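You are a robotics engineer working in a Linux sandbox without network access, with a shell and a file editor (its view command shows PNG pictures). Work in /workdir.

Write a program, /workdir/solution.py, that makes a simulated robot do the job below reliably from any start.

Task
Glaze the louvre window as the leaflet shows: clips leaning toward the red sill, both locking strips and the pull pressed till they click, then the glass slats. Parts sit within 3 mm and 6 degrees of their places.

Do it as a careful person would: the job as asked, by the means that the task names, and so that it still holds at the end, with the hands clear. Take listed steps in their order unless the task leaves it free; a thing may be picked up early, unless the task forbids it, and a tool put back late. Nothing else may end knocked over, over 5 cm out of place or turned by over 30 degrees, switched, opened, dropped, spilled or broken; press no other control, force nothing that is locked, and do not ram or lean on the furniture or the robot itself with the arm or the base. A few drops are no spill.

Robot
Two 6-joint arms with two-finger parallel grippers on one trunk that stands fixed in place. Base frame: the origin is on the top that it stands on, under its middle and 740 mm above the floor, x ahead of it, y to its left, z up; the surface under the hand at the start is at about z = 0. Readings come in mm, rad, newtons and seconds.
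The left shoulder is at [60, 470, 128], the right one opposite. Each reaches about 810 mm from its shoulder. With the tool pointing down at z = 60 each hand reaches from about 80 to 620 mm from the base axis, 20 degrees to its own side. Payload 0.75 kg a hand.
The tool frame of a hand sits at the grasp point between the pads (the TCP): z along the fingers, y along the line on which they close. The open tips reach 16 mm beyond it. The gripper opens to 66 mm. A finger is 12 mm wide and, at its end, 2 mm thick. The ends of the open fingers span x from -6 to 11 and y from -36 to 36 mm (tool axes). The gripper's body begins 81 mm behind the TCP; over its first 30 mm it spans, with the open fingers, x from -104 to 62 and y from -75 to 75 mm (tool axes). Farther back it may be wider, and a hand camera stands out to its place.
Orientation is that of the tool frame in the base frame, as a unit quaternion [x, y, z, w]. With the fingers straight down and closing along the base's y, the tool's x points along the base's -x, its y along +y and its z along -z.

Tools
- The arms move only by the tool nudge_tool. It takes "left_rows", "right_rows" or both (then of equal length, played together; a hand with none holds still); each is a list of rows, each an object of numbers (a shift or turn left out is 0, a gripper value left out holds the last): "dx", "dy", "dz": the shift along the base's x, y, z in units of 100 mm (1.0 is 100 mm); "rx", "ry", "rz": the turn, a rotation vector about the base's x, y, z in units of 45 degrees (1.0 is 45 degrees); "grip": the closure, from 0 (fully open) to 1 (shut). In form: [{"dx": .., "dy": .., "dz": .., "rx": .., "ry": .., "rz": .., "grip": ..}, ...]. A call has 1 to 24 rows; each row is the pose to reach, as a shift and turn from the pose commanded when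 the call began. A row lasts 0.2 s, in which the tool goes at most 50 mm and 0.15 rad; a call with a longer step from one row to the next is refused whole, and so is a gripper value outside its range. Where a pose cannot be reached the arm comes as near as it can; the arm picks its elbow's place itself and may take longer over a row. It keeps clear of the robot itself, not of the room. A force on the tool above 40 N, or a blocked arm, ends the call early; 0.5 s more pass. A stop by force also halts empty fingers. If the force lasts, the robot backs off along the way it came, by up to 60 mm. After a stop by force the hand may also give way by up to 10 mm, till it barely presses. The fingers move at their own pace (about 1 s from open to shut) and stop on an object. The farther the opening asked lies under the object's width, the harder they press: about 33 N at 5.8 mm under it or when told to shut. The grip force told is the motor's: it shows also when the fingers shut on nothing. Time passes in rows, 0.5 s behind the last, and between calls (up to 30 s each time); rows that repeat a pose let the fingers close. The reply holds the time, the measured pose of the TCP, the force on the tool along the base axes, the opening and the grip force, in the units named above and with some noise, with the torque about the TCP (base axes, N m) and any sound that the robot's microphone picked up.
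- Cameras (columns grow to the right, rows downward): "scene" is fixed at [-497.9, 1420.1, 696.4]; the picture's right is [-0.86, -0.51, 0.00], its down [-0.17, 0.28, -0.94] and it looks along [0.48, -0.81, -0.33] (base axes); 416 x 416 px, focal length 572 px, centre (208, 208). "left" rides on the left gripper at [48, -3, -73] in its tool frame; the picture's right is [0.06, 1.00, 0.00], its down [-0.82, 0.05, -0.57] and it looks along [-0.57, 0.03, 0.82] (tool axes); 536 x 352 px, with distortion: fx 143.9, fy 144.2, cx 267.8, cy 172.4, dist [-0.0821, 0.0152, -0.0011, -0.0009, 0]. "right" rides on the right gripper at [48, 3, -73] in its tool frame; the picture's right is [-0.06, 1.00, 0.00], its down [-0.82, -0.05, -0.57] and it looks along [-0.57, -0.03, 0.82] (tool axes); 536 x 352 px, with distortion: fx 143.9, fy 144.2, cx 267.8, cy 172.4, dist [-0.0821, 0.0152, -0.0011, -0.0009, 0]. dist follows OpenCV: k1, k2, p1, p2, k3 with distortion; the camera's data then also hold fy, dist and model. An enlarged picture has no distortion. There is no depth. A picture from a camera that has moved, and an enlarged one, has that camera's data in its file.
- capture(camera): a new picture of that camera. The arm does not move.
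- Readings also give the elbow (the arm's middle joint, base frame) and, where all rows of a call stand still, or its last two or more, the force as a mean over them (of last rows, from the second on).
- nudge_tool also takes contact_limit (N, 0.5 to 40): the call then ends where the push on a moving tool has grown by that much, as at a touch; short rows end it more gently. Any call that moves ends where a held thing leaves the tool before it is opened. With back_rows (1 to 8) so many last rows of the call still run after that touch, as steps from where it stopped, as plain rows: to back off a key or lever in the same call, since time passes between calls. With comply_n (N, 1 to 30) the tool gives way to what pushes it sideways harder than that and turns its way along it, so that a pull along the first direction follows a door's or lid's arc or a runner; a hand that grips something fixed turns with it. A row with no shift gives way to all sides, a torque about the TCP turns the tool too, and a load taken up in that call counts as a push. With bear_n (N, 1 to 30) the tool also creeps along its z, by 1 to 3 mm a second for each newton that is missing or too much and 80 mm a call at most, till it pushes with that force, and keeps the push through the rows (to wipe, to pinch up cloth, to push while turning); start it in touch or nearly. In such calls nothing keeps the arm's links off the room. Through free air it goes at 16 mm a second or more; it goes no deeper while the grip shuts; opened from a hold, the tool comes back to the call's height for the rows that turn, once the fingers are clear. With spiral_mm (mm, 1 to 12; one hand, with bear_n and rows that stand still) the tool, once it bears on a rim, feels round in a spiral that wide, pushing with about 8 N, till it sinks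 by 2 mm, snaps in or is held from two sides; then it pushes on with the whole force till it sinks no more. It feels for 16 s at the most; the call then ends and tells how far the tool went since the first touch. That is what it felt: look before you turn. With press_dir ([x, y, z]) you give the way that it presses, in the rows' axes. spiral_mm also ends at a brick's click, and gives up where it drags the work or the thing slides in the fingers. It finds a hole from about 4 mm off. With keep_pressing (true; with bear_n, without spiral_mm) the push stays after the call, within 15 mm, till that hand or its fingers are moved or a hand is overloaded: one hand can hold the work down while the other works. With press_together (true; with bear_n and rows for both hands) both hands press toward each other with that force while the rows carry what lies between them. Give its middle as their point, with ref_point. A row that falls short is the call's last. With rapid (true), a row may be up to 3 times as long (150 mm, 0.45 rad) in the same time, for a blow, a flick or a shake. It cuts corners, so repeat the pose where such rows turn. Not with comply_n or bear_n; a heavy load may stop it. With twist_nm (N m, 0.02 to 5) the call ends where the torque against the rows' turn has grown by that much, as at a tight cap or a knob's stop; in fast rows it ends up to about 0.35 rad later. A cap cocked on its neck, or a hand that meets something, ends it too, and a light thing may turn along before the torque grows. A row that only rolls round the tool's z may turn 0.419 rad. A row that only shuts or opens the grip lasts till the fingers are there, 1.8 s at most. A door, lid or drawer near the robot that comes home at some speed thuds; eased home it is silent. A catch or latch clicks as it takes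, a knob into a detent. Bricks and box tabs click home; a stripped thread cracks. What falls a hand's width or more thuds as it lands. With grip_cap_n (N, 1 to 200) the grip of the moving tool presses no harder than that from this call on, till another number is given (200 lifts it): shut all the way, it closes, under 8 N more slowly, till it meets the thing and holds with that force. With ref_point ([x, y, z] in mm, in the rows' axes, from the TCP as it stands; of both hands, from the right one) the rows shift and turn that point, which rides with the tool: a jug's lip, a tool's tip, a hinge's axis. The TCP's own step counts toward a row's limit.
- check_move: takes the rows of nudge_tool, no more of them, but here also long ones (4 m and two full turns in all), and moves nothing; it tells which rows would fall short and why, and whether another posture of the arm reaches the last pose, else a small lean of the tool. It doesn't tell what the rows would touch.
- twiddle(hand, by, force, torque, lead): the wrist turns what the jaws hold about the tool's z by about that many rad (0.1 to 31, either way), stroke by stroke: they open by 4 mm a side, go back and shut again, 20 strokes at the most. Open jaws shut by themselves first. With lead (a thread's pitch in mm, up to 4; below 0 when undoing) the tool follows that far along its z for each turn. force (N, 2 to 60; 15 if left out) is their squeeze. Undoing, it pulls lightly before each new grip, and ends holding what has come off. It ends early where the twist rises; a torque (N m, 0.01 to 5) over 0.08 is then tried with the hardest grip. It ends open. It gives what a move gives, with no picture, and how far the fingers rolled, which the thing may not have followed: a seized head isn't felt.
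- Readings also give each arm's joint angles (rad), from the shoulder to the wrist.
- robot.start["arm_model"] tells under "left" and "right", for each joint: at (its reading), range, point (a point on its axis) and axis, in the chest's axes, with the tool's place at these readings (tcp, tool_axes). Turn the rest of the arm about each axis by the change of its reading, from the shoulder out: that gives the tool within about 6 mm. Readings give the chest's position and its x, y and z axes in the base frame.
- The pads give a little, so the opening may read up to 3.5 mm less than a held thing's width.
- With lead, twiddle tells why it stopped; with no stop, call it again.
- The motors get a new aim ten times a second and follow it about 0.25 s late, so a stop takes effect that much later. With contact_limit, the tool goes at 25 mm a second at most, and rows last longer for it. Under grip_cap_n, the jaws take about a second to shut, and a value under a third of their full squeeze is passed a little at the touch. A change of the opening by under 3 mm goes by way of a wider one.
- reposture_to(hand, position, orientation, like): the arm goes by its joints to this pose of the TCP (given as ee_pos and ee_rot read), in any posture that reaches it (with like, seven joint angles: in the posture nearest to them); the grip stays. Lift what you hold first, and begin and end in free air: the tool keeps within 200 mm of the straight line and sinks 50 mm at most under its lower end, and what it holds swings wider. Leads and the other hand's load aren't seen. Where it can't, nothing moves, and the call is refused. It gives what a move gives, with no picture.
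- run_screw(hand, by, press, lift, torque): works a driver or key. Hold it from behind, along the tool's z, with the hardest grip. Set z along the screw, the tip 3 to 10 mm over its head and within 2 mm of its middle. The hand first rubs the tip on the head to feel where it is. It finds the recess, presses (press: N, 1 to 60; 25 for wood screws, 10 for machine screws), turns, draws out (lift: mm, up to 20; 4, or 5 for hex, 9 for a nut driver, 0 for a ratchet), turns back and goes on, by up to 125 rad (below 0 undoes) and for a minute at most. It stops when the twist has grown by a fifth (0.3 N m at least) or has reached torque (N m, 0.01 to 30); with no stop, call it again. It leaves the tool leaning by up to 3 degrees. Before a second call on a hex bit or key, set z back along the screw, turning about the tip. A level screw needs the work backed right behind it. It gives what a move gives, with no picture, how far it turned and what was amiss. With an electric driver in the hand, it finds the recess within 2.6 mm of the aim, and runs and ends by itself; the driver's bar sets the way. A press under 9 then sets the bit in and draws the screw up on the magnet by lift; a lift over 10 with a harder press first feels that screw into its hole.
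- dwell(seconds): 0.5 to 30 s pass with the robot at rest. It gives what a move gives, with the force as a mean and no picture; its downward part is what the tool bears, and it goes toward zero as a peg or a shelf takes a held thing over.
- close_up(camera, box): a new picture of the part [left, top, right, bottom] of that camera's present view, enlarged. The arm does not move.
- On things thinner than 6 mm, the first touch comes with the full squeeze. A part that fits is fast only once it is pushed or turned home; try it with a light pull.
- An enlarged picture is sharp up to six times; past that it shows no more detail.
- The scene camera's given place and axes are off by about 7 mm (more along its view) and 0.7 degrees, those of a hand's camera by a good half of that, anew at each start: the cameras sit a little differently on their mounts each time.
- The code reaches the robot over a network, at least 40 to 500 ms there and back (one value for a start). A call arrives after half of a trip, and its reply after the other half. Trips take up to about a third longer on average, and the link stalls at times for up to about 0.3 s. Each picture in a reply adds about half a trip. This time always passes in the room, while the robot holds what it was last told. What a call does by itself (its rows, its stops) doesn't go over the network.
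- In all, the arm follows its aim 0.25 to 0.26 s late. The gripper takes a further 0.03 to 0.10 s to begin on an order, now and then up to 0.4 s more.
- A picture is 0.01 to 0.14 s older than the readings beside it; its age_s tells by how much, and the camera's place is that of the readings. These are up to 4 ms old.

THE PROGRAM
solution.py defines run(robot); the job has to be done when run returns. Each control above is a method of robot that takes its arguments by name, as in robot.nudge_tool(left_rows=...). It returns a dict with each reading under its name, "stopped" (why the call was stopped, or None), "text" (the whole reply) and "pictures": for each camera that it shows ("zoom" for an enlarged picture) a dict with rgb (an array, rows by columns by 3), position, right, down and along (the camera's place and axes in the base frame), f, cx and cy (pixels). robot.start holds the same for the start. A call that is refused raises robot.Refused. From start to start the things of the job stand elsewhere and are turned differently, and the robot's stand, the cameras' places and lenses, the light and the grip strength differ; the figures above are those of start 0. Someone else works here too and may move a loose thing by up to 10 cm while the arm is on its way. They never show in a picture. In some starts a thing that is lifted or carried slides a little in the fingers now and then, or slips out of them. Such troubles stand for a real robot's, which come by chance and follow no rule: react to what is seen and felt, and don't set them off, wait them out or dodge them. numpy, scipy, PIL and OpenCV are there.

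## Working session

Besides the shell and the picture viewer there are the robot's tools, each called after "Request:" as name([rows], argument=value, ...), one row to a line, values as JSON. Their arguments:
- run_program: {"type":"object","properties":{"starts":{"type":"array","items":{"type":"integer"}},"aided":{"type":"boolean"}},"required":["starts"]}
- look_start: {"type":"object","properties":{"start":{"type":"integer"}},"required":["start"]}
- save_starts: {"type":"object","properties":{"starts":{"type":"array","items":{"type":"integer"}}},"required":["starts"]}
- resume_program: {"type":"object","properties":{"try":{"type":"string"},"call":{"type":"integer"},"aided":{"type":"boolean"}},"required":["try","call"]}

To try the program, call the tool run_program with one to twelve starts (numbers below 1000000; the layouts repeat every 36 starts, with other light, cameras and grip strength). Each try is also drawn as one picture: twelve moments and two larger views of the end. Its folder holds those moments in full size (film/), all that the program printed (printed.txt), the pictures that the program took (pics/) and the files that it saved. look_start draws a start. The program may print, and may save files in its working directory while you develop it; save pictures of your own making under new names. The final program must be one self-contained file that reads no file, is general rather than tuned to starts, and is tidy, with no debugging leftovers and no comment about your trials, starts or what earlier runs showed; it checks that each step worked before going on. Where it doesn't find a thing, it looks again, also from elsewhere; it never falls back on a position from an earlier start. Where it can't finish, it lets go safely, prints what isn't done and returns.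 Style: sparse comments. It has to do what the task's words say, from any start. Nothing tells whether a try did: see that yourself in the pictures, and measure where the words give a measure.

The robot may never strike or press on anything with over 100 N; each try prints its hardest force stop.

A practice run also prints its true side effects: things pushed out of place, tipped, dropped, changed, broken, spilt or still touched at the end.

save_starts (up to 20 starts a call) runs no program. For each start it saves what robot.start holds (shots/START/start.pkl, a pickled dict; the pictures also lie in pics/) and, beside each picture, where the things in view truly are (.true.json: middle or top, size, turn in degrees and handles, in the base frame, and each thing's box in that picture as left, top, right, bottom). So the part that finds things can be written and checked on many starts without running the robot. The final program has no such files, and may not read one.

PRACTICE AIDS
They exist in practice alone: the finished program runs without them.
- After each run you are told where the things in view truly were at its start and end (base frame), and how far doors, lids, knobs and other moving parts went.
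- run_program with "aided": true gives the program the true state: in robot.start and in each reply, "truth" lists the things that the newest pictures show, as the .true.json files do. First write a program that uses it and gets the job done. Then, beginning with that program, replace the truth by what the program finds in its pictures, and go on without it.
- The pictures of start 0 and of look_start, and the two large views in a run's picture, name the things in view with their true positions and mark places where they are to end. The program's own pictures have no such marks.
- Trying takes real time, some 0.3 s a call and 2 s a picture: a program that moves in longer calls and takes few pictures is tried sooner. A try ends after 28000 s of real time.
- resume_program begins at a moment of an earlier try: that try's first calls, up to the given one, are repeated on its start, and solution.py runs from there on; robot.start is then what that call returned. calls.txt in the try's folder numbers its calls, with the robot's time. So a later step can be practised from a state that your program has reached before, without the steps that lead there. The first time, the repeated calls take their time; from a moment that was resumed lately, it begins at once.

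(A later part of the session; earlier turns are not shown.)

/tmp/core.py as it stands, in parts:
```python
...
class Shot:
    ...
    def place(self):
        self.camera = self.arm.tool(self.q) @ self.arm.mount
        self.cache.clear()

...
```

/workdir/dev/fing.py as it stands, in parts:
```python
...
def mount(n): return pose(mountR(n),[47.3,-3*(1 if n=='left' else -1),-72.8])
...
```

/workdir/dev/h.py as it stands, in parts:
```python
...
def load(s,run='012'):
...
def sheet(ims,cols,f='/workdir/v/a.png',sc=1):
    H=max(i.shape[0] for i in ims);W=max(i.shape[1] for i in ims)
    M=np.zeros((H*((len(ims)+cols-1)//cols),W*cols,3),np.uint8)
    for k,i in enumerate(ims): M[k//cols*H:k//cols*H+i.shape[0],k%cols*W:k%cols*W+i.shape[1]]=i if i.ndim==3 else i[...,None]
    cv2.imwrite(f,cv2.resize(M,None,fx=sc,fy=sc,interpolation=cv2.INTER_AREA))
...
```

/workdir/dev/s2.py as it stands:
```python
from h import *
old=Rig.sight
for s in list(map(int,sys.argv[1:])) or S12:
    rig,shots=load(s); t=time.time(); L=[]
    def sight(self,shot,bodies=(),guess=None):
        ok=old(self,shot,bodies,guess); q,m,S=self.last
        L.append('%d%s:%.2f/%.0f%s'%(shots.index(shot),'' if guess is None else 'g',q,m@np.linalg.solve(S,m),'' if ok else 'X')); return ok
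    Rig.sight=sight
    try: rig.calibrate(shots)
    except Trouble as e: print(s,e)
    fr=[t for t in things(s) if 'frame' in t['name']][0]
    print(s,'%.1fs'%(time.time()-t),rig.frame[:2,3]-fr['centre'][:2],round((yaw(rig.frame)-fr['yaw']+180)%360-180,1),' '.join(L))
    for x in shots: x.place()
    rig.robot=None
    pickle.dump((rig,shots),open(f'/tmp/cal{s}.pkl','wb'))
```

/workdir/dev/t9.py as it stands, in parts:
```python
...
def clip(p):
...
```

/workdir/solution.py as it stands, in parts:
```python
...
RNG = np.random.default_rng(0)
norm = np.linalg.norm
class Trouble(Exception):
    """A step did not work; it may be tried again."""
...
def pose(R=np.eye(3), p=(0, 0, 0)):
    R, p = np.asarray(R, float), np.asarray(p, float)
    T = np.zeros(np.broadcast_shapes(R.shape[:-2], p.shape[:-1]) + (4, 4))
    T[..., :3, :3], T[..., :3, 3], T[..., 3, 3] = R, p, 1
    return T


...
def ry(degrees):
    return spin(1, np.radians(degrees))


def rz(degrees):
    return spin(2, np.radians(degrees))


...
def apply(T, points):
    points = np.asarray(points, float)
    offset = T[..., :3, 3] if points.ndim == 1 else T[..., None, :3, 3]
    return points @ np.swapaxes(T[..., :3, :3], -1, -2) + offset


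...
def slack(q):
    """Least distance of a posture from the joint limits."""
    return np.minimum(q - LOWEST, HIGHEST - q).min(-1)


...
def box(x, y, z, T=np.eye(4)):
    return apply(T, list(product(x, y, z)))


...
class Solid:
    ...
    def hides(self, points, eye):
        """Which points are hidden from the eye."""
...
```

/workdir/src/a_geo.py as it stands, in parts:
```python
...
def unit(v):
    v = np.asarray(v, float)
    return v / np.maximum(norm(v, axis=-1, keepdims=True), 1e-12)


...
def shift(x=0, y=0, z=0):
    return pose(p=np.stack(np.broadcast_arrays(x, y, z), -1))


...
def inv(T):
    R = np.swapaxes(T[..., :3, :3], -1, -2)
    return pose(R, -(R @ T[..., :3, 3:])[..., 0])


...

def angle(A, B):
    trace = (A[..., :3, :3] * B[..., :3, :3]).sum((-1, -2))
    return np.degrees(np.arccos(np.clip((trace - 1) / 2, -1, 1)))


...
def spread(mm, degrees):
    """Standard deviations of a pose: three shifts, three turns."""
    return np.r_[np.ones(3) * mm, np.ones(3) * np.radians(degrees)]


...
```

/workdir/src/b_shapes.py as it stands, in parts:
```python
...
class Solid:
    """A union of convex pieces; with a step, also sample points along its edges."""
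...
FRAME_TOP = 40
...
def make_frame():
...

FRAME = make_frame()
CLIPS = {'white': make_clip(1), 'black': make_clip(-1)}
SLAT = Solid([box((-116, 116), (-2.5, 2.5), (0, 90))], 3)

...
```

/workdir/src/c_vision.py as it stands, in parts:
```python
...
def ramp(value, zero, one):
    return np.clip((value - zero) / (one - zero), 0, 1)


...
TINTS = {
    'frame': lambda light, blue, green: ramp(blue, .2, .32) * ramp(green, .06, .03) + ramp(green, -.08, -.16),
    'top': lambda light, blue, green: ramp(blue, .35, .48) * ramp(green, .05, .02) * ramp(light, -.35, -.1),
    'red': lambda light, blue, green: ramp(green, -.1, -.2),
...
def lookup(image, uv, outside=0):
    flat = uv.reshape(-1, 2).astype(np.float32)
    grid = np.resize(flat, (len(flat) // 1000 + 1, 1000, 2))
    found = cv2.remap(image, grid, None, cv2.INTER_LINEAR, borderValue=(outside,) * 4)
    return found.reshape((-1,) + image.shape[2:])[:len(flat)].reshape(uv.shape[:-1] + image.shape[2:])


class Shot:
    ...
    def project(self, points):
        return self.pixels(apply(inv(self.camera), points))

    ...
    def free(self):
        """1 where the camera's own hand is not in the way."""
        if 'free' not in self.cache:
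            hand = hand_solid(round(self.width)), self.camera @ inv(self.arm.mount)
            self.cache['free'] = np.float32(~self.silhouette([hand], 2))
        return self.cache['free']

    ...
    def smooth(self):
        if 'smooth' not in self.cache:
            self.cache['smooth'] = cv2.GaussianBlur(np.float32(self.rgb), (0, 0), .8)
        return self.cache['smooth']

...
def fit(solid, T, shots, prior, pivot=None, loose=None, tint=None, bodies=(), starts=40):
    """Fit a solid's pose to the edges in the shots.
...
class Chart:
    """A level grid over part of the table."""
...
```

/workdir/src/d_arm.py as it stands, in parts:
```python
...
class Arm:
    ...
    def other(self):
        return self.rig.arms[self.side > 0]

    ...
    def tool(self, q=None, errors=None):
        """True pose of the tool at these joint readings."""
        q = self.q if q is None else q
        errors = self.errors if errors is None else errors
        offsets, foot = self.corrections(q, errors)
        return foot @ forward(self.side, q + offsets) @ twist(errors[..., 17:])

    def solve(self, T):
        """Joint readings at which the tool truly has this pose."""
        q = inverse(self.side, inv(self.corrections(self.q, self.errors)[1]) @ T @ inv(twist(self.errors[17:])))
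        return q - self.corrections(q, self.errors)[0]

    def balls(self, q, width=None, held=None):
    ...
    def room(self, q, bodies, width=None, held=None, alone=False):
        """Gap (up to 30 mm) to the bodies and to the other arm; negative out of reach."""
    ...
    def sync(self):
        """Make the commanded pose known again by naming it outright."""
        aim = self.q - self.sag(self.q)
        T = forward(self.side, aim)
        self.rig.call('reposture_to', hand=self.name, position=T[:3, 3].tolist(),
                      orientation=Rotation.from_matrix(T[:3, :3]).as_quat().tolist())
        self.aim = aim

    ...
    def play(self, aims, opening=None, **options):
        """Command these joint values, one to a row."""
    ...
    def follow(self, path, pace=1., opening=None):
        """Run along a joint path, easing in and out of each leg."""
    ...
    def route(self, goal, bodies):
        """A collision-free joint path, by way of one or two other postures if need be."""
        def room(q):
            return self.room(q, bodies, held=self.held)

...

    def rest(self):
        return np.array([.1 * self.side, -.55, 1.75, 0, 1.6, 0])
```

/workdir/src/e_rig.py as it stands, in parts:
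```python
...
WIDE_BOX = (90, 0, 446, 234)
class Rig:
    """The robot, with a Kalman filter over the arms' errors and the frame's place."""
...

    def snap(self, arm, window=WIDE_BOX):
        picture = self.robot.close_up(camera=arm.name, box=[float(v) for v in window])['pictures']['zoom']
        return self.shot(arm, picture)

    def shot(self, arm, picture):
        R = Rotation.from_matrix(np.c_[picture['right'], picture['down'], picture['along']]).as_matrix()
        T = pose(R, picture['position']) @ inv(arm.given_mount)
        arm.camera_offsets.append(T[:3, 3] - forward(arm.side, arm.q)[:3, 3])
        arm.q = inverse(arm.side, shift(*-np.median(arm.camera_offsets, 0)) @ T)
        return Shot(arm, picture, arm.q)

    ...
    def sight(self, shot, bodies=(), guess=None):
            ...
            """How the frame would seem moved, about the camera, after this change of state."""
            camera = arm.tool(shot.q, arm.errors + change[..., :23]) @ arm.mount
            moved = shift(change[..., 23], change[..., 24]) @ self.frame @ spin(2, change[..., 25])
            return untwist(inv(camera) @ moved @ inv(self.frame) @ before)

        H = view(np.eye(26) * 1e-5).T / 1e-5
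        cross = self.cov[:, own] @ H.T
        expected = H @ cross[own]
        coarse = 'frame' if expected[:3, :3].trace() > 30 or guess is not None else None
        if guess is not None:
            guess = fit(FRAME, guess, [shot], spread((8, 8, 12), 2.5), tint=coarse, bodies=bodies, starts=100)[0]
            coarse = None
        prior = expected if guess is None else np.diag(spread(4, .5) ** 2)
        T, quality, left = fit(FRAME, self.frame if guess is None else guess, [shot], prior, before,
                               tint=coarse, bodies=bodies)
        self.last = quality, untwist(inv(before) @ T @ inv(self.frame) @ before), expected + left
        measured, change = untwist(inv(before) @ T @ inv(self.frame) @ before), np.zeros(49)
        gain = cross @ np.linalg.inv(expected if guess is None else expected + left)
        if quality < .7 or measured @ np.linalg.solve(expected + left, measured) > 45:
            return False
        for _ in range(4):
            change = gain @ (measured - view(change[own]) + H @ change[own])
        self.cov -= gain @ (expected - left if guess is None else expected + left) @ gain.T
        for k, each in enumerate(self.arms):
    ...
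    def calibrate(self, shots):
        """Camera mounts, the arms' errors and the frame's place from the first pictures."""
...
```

```bash
cd /workdir/src; python3 - <<'E'
s=open('e_rig.py').read()
a=s.index("        coarse = 'frame' if");b=s.index("        self.last =")
s=s[:a]+'''        if guess is None:
            T, quality, left = fit(FRAME, self.frame, [shot], expected, before, bodies=bodies)
        else:
            guess = fit(FRAME_FACE, guess, [shot], spread((8, 8, 12), 2.5), tint='top', bodies=bodies, starts=100)[0]
            T, quality, left = fit(FRAME, guess, [shot], spread(3, .6), bodies=bodies)
            left = adjoint(inv(before) @ guess @ shift(*FRAME.middle), left)
'''+s[b:]
open('e_rig.py','w').write(s)
s=open('a_geo.py').read()
s=s.replace('''def angle(A, B):''','''def adjoint(T, cov):
    """A pose's covariance, restated in the axes that T is given in."""
    R = T[:3, :3]
    A = np.block([[R, np.cross(T[:3, 3], R.T).T], [np.zeros((3, 3)), R]])
    return A @ cov @ A.T


def angle(A, B):''')
open('a_geo.py','w').write(s)
s=open('b_shapes.py').read()
s=s.replace("FRAME = make_frame()\n","FRAME = make_frame()\nFRAME_FACE = Solid([p * (1, 1, .01) + (0, 0, .99 * FRAME_TOP) for p in FRAME.pieces[1:]], 4)\n")
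open('b_shapes.py','w').write(s)
s=open('c_vision.py').read()
s=s.replace("""    'frame': lambda light, blue, green: ramp(blue, .2, .32) * ramp(green, .06, .03) + ramp(green, -.08, -.16),
""","")
open('c_vision.py','w').write(s)
E
cd ../dev; OMP_NUM_THREADS=1 python3 s2.py | cut -c1-200; cat > s4.py <<'E'
from h import *
def ortho(shots,z,x=(0,760),y=(-620,620),cell=2,power=6):
    ch=Chart(x,y,cell); P=np.dstack([ch.xy,np.full(ch.xy.shape[:2],z)]); acc=0;W=0
    for s in shots:
        uv=s.project(P.reshape(-1,3)).reshape(ch.xy.shape); w=(lookup(s.free(),uv)>.99)*unit(s.camera[:3,3]-P)[...,2]**power
        acc=acc+lookup(s.smooth(),uv)*w[...,None]; W=W+w
    return np.uint8(acc/np.maximum(W,1e-6)[...,None])[...,::-1]
if __name__=='__main__':
    ims=[]
    for s in (0,1,15,29):
        rig,shots=pickle.load(open(f'/tmp/cal{s}.pkl','rb'))
        ims.append(np.ascontiguousarray(ortho(shots,5,power=20)[::-1]))
    sheet(ims,4)
E
OMP_NUM_THREADS=1 python3 s4.py
```

```text
0 6.2s [-1.43  0.55] 0.4 10g:0.82/1 4g:0.90/3 11g:0.74/13 9g:0.80/3 3g:0.89/1 5g:0.90/3 7g:0.88/2 1g:0.80/5 6g:0.87/0 0g:0.79/1 2g:0.65/91X 2:0.68/1X 8:0.83/1
1 6.3s [-1.36 -1.68] -0.8 7g:0.88/1 4g:0.89/2 11g:0.88/4 5g:0.85/2 3g:0.91/1 9g:0.73/26 1g:0.68/67X 10g:0.82/13 0g:0.55/273X 0:0.63/4X 1:0.79/1 2:0.00/0X 6:0.90/1 8:0.88/1
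5 6.1s [0.79 1.1 ] -0.6 11g:0.92/2 3g:0.91/2 1g:0.85/1 9g:0.91/2 10g:0.87/2 6g:0.89/2 8g:0.68/53X 4g:0.81/2 7g:0.74/5 5g:0.95/8 0g:0.69/48X 0:0.77/0 2:0.74/0 8:0.89/1
6 6.4s [3.38 1.57] 0.1 7g:0.88/2 3g:0.91/2 8g:0.85/1 4g:0.88/2 6g:0.86/5 11g:0.84/3 10g:0.85/5 9g:0.83/14 5g:0.79/24 0:0.81/1 1:0.85/1 2:0.77/1
8 6.5s [-1.02 -2.15] 0.1 9g:0.78/0 11g:0.79/2 4g:0.89/1 1g:0.72/1 3g:0.92/1 7g:0.90/1 5g:0.90/0 10g:0.74/5 0g:0.73/158X 6g:0.89/1 0:0.72/1 2:0.63/0X 8:0.86/1
15 6.3s [-7.15  3.09] 1.1 4g:0.86/2 3g:0.87/1 9g:0.87/1 11g:0.82/2 7g:0.88/1 5g:0.92/5 1g:0.88/2 10g:0.76/3 0g:0.73/88X 6g:0.86/1 8g:0.63/328X 0:0.84/0 2:0.63/0X 8:0.78/0
18 6.3s [-6.47 -1.04] 0.2 9g:0.81/0 1g:0.74/3 11g:0.83/4 4g:0.93/1 7g:0.95/1 3g:0.85/1 5g:0.93/1 10g:0.88/2 0g:0.62/104X 6g:0.81/4 2g:0.37/1078X 0:0.60/0X 2:0.69/0X 8:0.92/2
19 6.3s [ 3.01 -1.64] -0.3 7g:0.84/1 4g:0.89/7 3g:0.90/1 11g:0.90/2 5g:0.84/6 9g:0.91/5 10g:0.96/12 1g:0.91/2 8g:0.77/5 6g:0.81/7 0g:0.79/94X 0:0.87/0 2:0.77/1
21 6.3s [2.4  0.81] -0.3 4g:0.92/1 3g:0.93/2 10g:0.91/2 9g:0.93/2 7g:0.89/2 11g:0.91/10 5g:0.95/3 1g:0.92/1 6g:0.90/1 8g:0.87/2 0:0.94/2 2:0.95/1
27 6.4s [6.52 1.82] 1.0 4g:0.91/1 3g:0.94/4 5g:0.94/6 7g:0.88/2 10g:0.88/3 9g:0.94/2 11g:0.89/5 1g:0.93/1 6g:0.89/2 8g:0.88/1 0g:0.71/160X 0:0.92/1 2:0.86/0
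29 6.2s [3.45 1.98] -0.6 3g:0.96/0 7g:0.88/1 4g:0.92/4 5g:0.95/9 10g:0.82/10 11g:0.91/1 1g:0.92/1 9g:0.91/3 8g:0.91/3 6g:0.93/3 0:0.88/1 2:0.91/0
34 6.9s [-2.77  2.99] 0.3 4g:0.92/2 3g:0.94/1 7g:0.89/3 11g:0.93/4 5g:0.90/3 10g:0.88/3 9g:0.92/2 1g:0.87/2 6g:0.87/1 0:0.84/1 2:0.74/0 8:0.80/2
```

View /workdir/v/a.png

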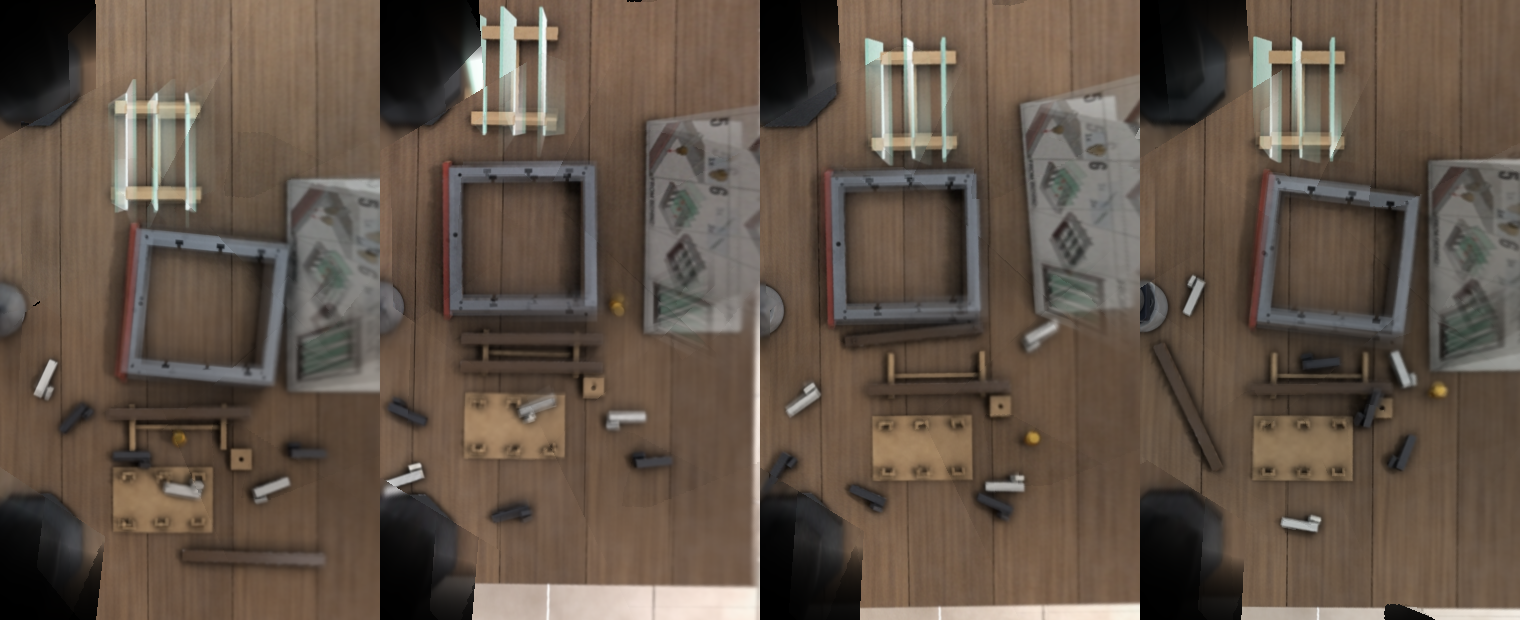

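```bash
cd /workdir/src; python3 - <<'E'
s=open('e_rig.py').read()
a=s.index("    def snap(self");b=s.index("    def shot(self")
s=s[:a]+'''    def snap(self, arm, points=None, margin=8):
        """A picture of the wide view, or enlarged to hold these points."""
        window = WIDE_BOX
        if points is not None:
            seen, lens = apply(inv(arm.tool() @ arm.mount), points), self.lens[arm.name]
            xy = np.clip(seen[:, :2] / np.maximum(seen[:, 2:], 1), -1.5, 1.5)
            r2 = (xy * xy).sum(1, keepdims=True)
            uv = xy * (1 + r2 * (lens['dist'][0] + r2 * lens['dist'][1])) * lens['f'] + (lens['cx'], lens['cy'])
            half = np.clip(np.ptp(uv, axis=0) / 2 + margin, (40, 26), (200, 130))
            middle = np.clip((uv.min(0) + uv.max(0)) / 2, half, (536, 352) - half)
            window = np.r_[middle - half, middle + half].round(1)
        picture = self.robot.close_up(camera=arm.name, box=[float(v) for v in window])['pictures']['zoom']
        return self.shot(arm, picture)

'''+s[b:]
open('e_rig.py','w').write(s)
s=open('d_arm.py').read()
s=s.replace('''    def rest(self):''','''    def go(self, q, bodies, opening=None):
        self.follow(self.route(q, bodies), .6 if self.held and self.held[0].mass > .1 else 1, opening)

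    def facing(self, eye, target, roll, slant=7):
        """Joint values that put the camera at eye and the target above the fingertips in its picture."""
        ahead = unit(np.subtract(target, eye))
        side = unit(np.cross(ahead, -rz(roll)[..., :3, 0]))
        T = pose(np.stack([np.cross(side, ahead), side, ahead], -1), eye) @ ry(slant)
        return self.solve(T @ shift(*-self.mount[:3, 3]))

    def viewpoint(self, points, distance, bodies, dislike):
        """A free posture that shows the points from about this far; dislike rates directions to the eye."""
        target, n = points.mean(0), 2500
        toward = unit(RNG.normal(size=(n, 3)))
        toward[:, 2] = abs(toward[:, 2])
        far = np.exp(abs(RNG.normal(size=n)) * .5)
        eyes = target + toward * (distance * far)[:, None]
        q = self.facing(eyes, target, RNG.uniform(0, 360, n), RNG.uniform(5, 20, n))
        cost = (dislike(toward) + 1.5 * np.log(far) + .25 * (abs(q - self.q) * [2, 2, 2, 1, 1, 1]).max(1)
                + np.where(slack(q) > .04, 0, 99))
        best = np.argsort(cost)[:80]
        best = best[(cost[best] < 50) & (self.room(q[best], bodies) > 20)][:25]
        centres, radii = self.other.balls(self.other.q)
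        for k in best:
            hidden = np.any([solid.hides(apply(inv(T), points), apply(inv(T), eyes[k])) for solid, T in bodies], 0)
            ray = unit(eyes[k] - points)
            offset = centres[:, None] - points
            along = np.clip((offset * ray).sum(2), 0, norm(eyes[k] - target))
            hidden = hidden | (norm(offset - along[..., None] * ray, axis=2) < radii[:, None]).any(0)
            cost[k] += 4 * hidden.mean()
        if not len(best):
            raise Trouble(f'the {self.name} camera has no viewpoint')
        best = best[cost[best].argmin()]
        return q[best], cost[best]

    def rest(self):''')
open('d_arm.py','w').write(s)
E
cat > x_meas.py <<'E'

import pickle
SURVEY=(((320, 220, 410), (330, 50), 0), ((190, 70, 400), (360, 0), 60), ((330, 160, 370), (340, -10), -140),
        ((370, 320, 410), (540, 250), -30), ((200, 330, 400), (150, 200), -60), ((360, 500, 400), (380, 470), 0))
def run(robot):
    rig=Rig(robot); L,R=rig.arms; shots=[]; out={}
    th=robot.start['truth']
    bodies=[(Solid([box((100,480),(-300,650),(0,110)),box((480,850),(-250,450),(0,270))]),shift())]
    L.sync();R.sync()
    def sv(a,ks):
        for k in ks:
            e,t,r=SURVEY[k]; a.go(a.facing(np.array(e)*(1,a.side,1),(t[0],t[1]*a.side,0),r*a.side),bodies); shots.append(rig.snap(a))
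    sv(R,(3,4,5)); sv(L,range(6)); sv(R,(0,1,2)); rig.calibrate(shots)
    lf=[t for t in th if t['name']=='leaflet'][0]
    bodies=[(FRAME,rig.frame),(Solid([np.r_[box((-210,210),(-97,97),(0,)),box((-210,210),(70,97),(265,))]]),shift(*lf['centre'][:2])@rz(lf['yaw'])),
            (Solid([box((190,390),(190,590),(0,98))]),shift()),(Solid([box((0,700),(-600,200),(0,2))]),shift())]
    def views(tag,a,pts,dist,dirs,margin=6):
        for d in dirs:
            try:
                q,c=a.viewpoint(pts,dist,bodies,lambda u:6*norm(u-unit(d),axis=1))
                a.go(q,bodies+[(Solid([box((0,700),(-600,200),(0,30))]),shift())]); a.play([a.aim])
            except Trouble as e: print(tag,e); continue
            s=rig.snap(a,pts,margin); out.setdefault(tag,[]).append(s)
    def B(c,h): return box(*[(c[i]-h[i],c[i]+h[i]) for i in range(3)])
    key=tuple(round(v) for v in lf['centre'][:2])
    if key==(671,47):
        views('pull',R,B((355,-257,18),(13,13,18)),130,[(-1,0,.5),(0,-1,.6),(-.3,-.3,1)])
        views('end',R,B((508,-496,10),(140,12,10)),260,[(0,1,.7),(-.3,0,1)])
        views('peg',R,B((385,-492,10),(18,12,10)),130,[(-1,0,.45),(0,-1,.45),(0,1,.5),(0,0,1)])
        views('kit',R,B((360,-300,10),(140,130,10)),300,[(0,0,1),(-1,0,1),(0,-1,.8)])
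        views('slot',R,apply(rig.frame,B((128,21,35),(12,12,10))),130,[(0,0,1),(0,.7,1),(-.6,.2,1)])
        R.go(R.rest(),bodies)
        views('slot2',L,apply(rig.frame,B((-128,21,35),(12,12,10))),130,[(0,0,1),(0,-.7,1)])
        views('rack',L,B((315,315,40),(90,120,50)),260,[(0,1,.6),(-1,0.3,.6)])
        views('leaf',L,B((671,200,130),(100,60,130)),300,[(-.5,1,.4)])
    if key==(613,141):
        views('pull',R,B((222,-213,13),(20,20,13)),130,[(0,0,1),(0,-1,.7),(-1,0,.7),(1,0,.9)])
    if key==(640,202):
        views('peg',R,B((191,-64,12),(18,12,10)),130,[(0,0,1),(0,-1,.6),(-1,0,.5)])
        views('end',R,B((311,-54,10),(140,20,10)),260,[(0,-.5,1)])
    for s in shots+sum(out.values(),[]): s.place()
    rig.robot=None
    for s in sum(out.values(),[]): out.setdefault('_',[]).append(0)
    out.pop('_')
    pickle.dump(({k:[(s.rgb,s.f,s.centre,s.camera,s.arm.name,s.q,s.arm.mount,s.arm.table) for s in v] for k,v in out.items()},rig.frame),open('log.pkl','wb'))
E
cat > ../mk.sh <<'E'
#!/bin/sh
cd /workdir/src; cat [a-w]_*.py $1 > ../solution.py
E
chmod +x ../mk.sh; ../mk.sh x_meas.py; cd ../dev; cat > s5.py <<'E'
from h import *
rig,shots=pickle.load(open('/tmp/cal0.pkl','rb')); L,R=rig.arms; L.q=L.rest()
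t=time.time(); print(R.viewpoint(box((340,370),(-270,-240),(0,35)),130,[(FRAME,rig.frame)],lambda u:6*norm(u-unit((-1,0,.5)),axis=1)),time.time()-t)
E
OMP_NUM_THREADS=1 python3 s5.py
```

```text
(array([ 1.33,  0.15,  2.38, -1.21,  1.1 ,  1.03]), np.float64(1.1854512347344066)) 0.029706954956054688
```

Request:
run_program(starts=[0,15,19], aided=true)

```text
start 0: the program ran to its end; ended at 169 s after 95 calls; force stops 0; side effects: none; picture: runs/013_start0/film.png
truly, at the start (base frame, mm): louvre window frame middle [398.0, 3.0, 20.0], turned -96.0 degrees; slat clip middle [101.0, -136.0, 11.0], turned 156.0 degrees; slat clip middle [365.0, -355.0, 16.0], turned -100.0 degrees; slat clip middle [540.0, -361.0, 11.0], turned 109.0 degrees; slat clip middle [153.0, -221.0, 11.0], turned -42.0 degrees; slat clip middle [263.0, -300.0, 13.0], turned -90.0 degrees; slat clip middle [610.0, -281.0, 11.0], turned 90.0 degrees; glass slat middle [255.0, 315.0, 51.0], turned -90.0 degrees; glass slat middle [315.0, 315.0, 51.0], turned -90.0 degrees; glass slat middle [375.0, 315.0, 51.0], turned -90.0 degrees; locking strip middle [355.0, -208.0, 16.0], turned -90.0 degrees; locking strip middle [503.0, -496.0, 10.0], turned -92.0 degrees; brass pull middle [355.0, -257.0, 18.0], turned 30.0 degrees; leaflet middle [671.0, 47.0, 133.0], turned -90.0 degrees
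truly, at the end (base frame, mm): louvre window frame middle [398.0, 3.0, 20.0], turned -96.0 degrees; slat clip middle [101.0, -136.0, 11.0], turned 156.0 degrees; slat clip middle [365.0, -355.0, 16.0], turned -100.0 degrees; slat clip middle [540.0, -361.0, 11.0], turned 109.0 degrees; slat clip middle [153.0, -221.0, 11.0], turned -42.0 degrees; slat clip middle [263.0, -300.0, 13.0], turned -90.0 degrees; slat clip middle [610.0, -281.0, 11.0], turned 90.0 degrees; glass slat middle [255.0, 315.0, 51.0], turned -90.0 degrees; glass slat middle [315.0, 315.0, 51.0], turned -90.0 degrees; glass slat middle [375.0, 315.0, 51.0], turned -90.0 degrees; locking strip middle [355.0, -208.0, 16.0], turned -90.0 degrees; locking strip middle [503.0, -496.0, 10.0], turned -92.0 degrees; brass pull middle [355.0, -257.0, 18.0], turned 30.0 degrees; leaflet middle [671.0, 47.0, 133.0], turned -90.0 degrees

start 15: the program ran to its end; ended at 89 s after 43 calls; force stops 0; side effects: none; picture: runs/013_start15/film.png
truly, at the start (base frame, mm): louvre window frame middle [289.0, 124.0, 20.0], turned -90.0 degrees; slat clip middle [562.0, -62.0, 11.0], turned 119.0 degrees; slat clip middle [86.0, -179.0, 11.0], turned -55.0 degrees; slat clip middle [486.0, -352.0, 11.0], turned -91.0 degrees; slat clip middle [44.0, -324.0, 11.0], turned -35.0 degrees; slat clip middle [464.0, -400.0, 11.0], turned -114.0 degrees; slat clip middle [212.0, -379.0, 11.0], turned -114.0 degrees; glass slat middle [255.0, 415.0, 51.0], turned -90.0 degrees; glass slat middle [315.0, 415.0, 51.0], turned -90.0 degrees; glass slat middle [375.0, 415.0, 51.0], turned -90.0 degrees; locking strip middle [311.0, -54.0, 10.0], turned 95.0 degrees; locking strip middle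 [355.0, -162.0, 16.0], turned -90.0 degrees; brass pull middle [536.0, -268.0, 18.0], turned -115.0 degrees; leaflet middle [640.0, 202.0, 133.0], turned -86.0 degrees
truly, at the end (base frame, mm): louvre window frame middle [289.0, 124.0, 20.0], turned -90.0 degrees; slat clip middle [562.0, -62.0, 11.0], turned 119.0 degrees; slat clip middle [86.0, -179.0, 11.0], turned -55.0 degrees; slat clip middle [486.0, -352.0, 11.0], turned -91.0 degrees; slat clip middle [44.0, -324.0, 11.0], turned -35.0 degrees; slat clip middle [464.0, -400.0, 11.0], turned -114.0 degrees; slat clip middle [212.0, -379.0, 11.0], turned -114.0 degrees; glass slat middle [255.0, 415.0, 51.0], turned -90.0 degrees; glass slat middle [315.0, 415.0, 51.0], turned -90.0 degrees; glass slat middle [375.0, 415.0, 51.0], turned -90.0 degrees; locking strip middle [311.0, -54.0, 10.0], turned 95.0 degrees; locking strip middle [355.0, -162.0, 16.0], turned -90.0 degrees; brass pull middle [536.0, -268.0, 18.0], turned -115.0 degrees; leaflet middle [640.0, 202.0, 133.0], turned -86.0 degrees

start 19: the program ran to its end; ended at 73 s after 40 calls; force stops 0; side effects: none; picture: runs/013_start19/film.png
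truly, at the start (base frame, mm): louvre window frame middle [320.0, 172.0, 20.0], turned -88.0 degrees; slat clip middle [444.0, -226.0, 11.0], turned 9.0 degrees; slat clip middle [136.0, 29.0, 11.0], turned 94.0 degrees; slat clip middle [519.0, -266.0, 11.0], turned 8.0 degrees; slat clip middle [189.0, -42.0, 11.0], turned 158.0 degrees; slat clip middle [559.0, -143.0, 11.0], turned -158.0 degrees; slat clip middle [329.0, -397.0, 11.0], turned -73.0 degrees; glass slat middle [255.0, 465.0, 51.0], turned -90.0 degrees; glass slat middle [315.0, 465.0, 51.0], turned -90.0 degrees; glass slat middle [375.0, 465.0, 51.0], turned -90.0 degrees; locking strip middle [145.0, -312.0, 10.0], turned 72.0 degrees; locking strip middle [355.0, -112.0, 16.0], turned -90.0 degrees; brass pull middle [222.0, -213.0, 13.0], turned 134.0 degrees; leaflet middle [613.0, 141.0, 133.0], turned -95.0 degrees
truly, at the end (base frame, mm): louvre window frame middle [320.0, 172.0, 20.0], turned -88.0 degrees; slat clip middle [444.0, -226.0, 11.0], turned 9.0 degrees; slat clip middle [136.0, 29.0, 11.0], turned 94.0 degrees; slat clip middle [519.0, -266.0, 11.0], turned 8.0 degrees; slat clip middle [189.0, -42.0, 11.0], turned 158.0 degrees; slat clip middle [559.0, -143.0, 11.0], turned -158.0 degrees; slat clip middle [329.0, -397.0, 11.0], turned -73.0 degrees; glass slat middle [255.0, 465.0, 51.0], turned -90.0 degrees; glass slat middle [315.0, 465.0, 51.0], turned -90.0 degrees; glass slat middle [375.0, 465.0, 51.0], turned -90.0 degrees; locking strip middle [145.0, -312.0, 10.0], turned 72.0 degrees; locking strip middle [355.0, -112.0, 16.0], turned -90.0 degrees; brass pull middle [222.0, -213.0, 13.0], turned 134.0 degrees
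```

```bash
cd /workdir && ls && wc -l src/*.py && ls runs/013_start0 runs/013_start0/pics
```

```text
dev
mk.sh
mont.py
pics
runs
shots
solution.py
src
start0
summ.py
v
  168 src/a_geo.py
  163 src/b_shapes.py
  285 src/c_vision.py
  213 src/d_arm.py
  127 src/e_rig.py
   40 src/x_ctl.py
   45 src/x_meas.py
   42 src/x_survey.py
 1083 total
runs/013_start0:
calls.txt
film
film.png
log.pkl
pics
printed.txt
solution.py

runs/013_start0/pics:
000_left.json
000_left.png
000_right.json
000_right.png
000_scene.json
000_scene.png
004_zoom.json
004_zoom.png
007_zoom.json
007_zoom.png
009_zoom.json
009_zoom.png
011_zoom.json
011_zoom.png
014_zoom.json
014_zoom.png
018_zoom.json
018_zoom.png
021_zoom.json
021_zoom.png
023_zoom.json
023_zoom.png
025_zoom.json
025_zoom.png
028_zoom.json
028_zoom.png
030_zoom.json
030_zoom.png
034_zoom.json
034_zoom.png
038_zoom.json
038_zoom.png
044_zoom.json
044_zoom.png
048_zoom.json
048_zoom.png
052_zoom.json
052_zoom.png
055_zoom.json
055_zoom.png
059_zoom.json
059_zoom.png
064_zoom.json
064_zoom.png
069_zoom.json
069_zoom.png
073_zoom.json
073_zoom.png
076_zoom.json
076_zoom.png
080_zoom.json
080_zoom.png
084_zoom.json
084_zoom.png
087_zoom.json
087_zoom.png
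091_zoom.json
091_zoom.png
094_zoom.json
094_zoom.png
099_zoom.json
099_zoom.png
104_zoom.json
104_zoom.png
109_zoom.json
109_zoom.png
113_zoom.json
113_zoom.png
117_zoom.json
117_zoom.png
```

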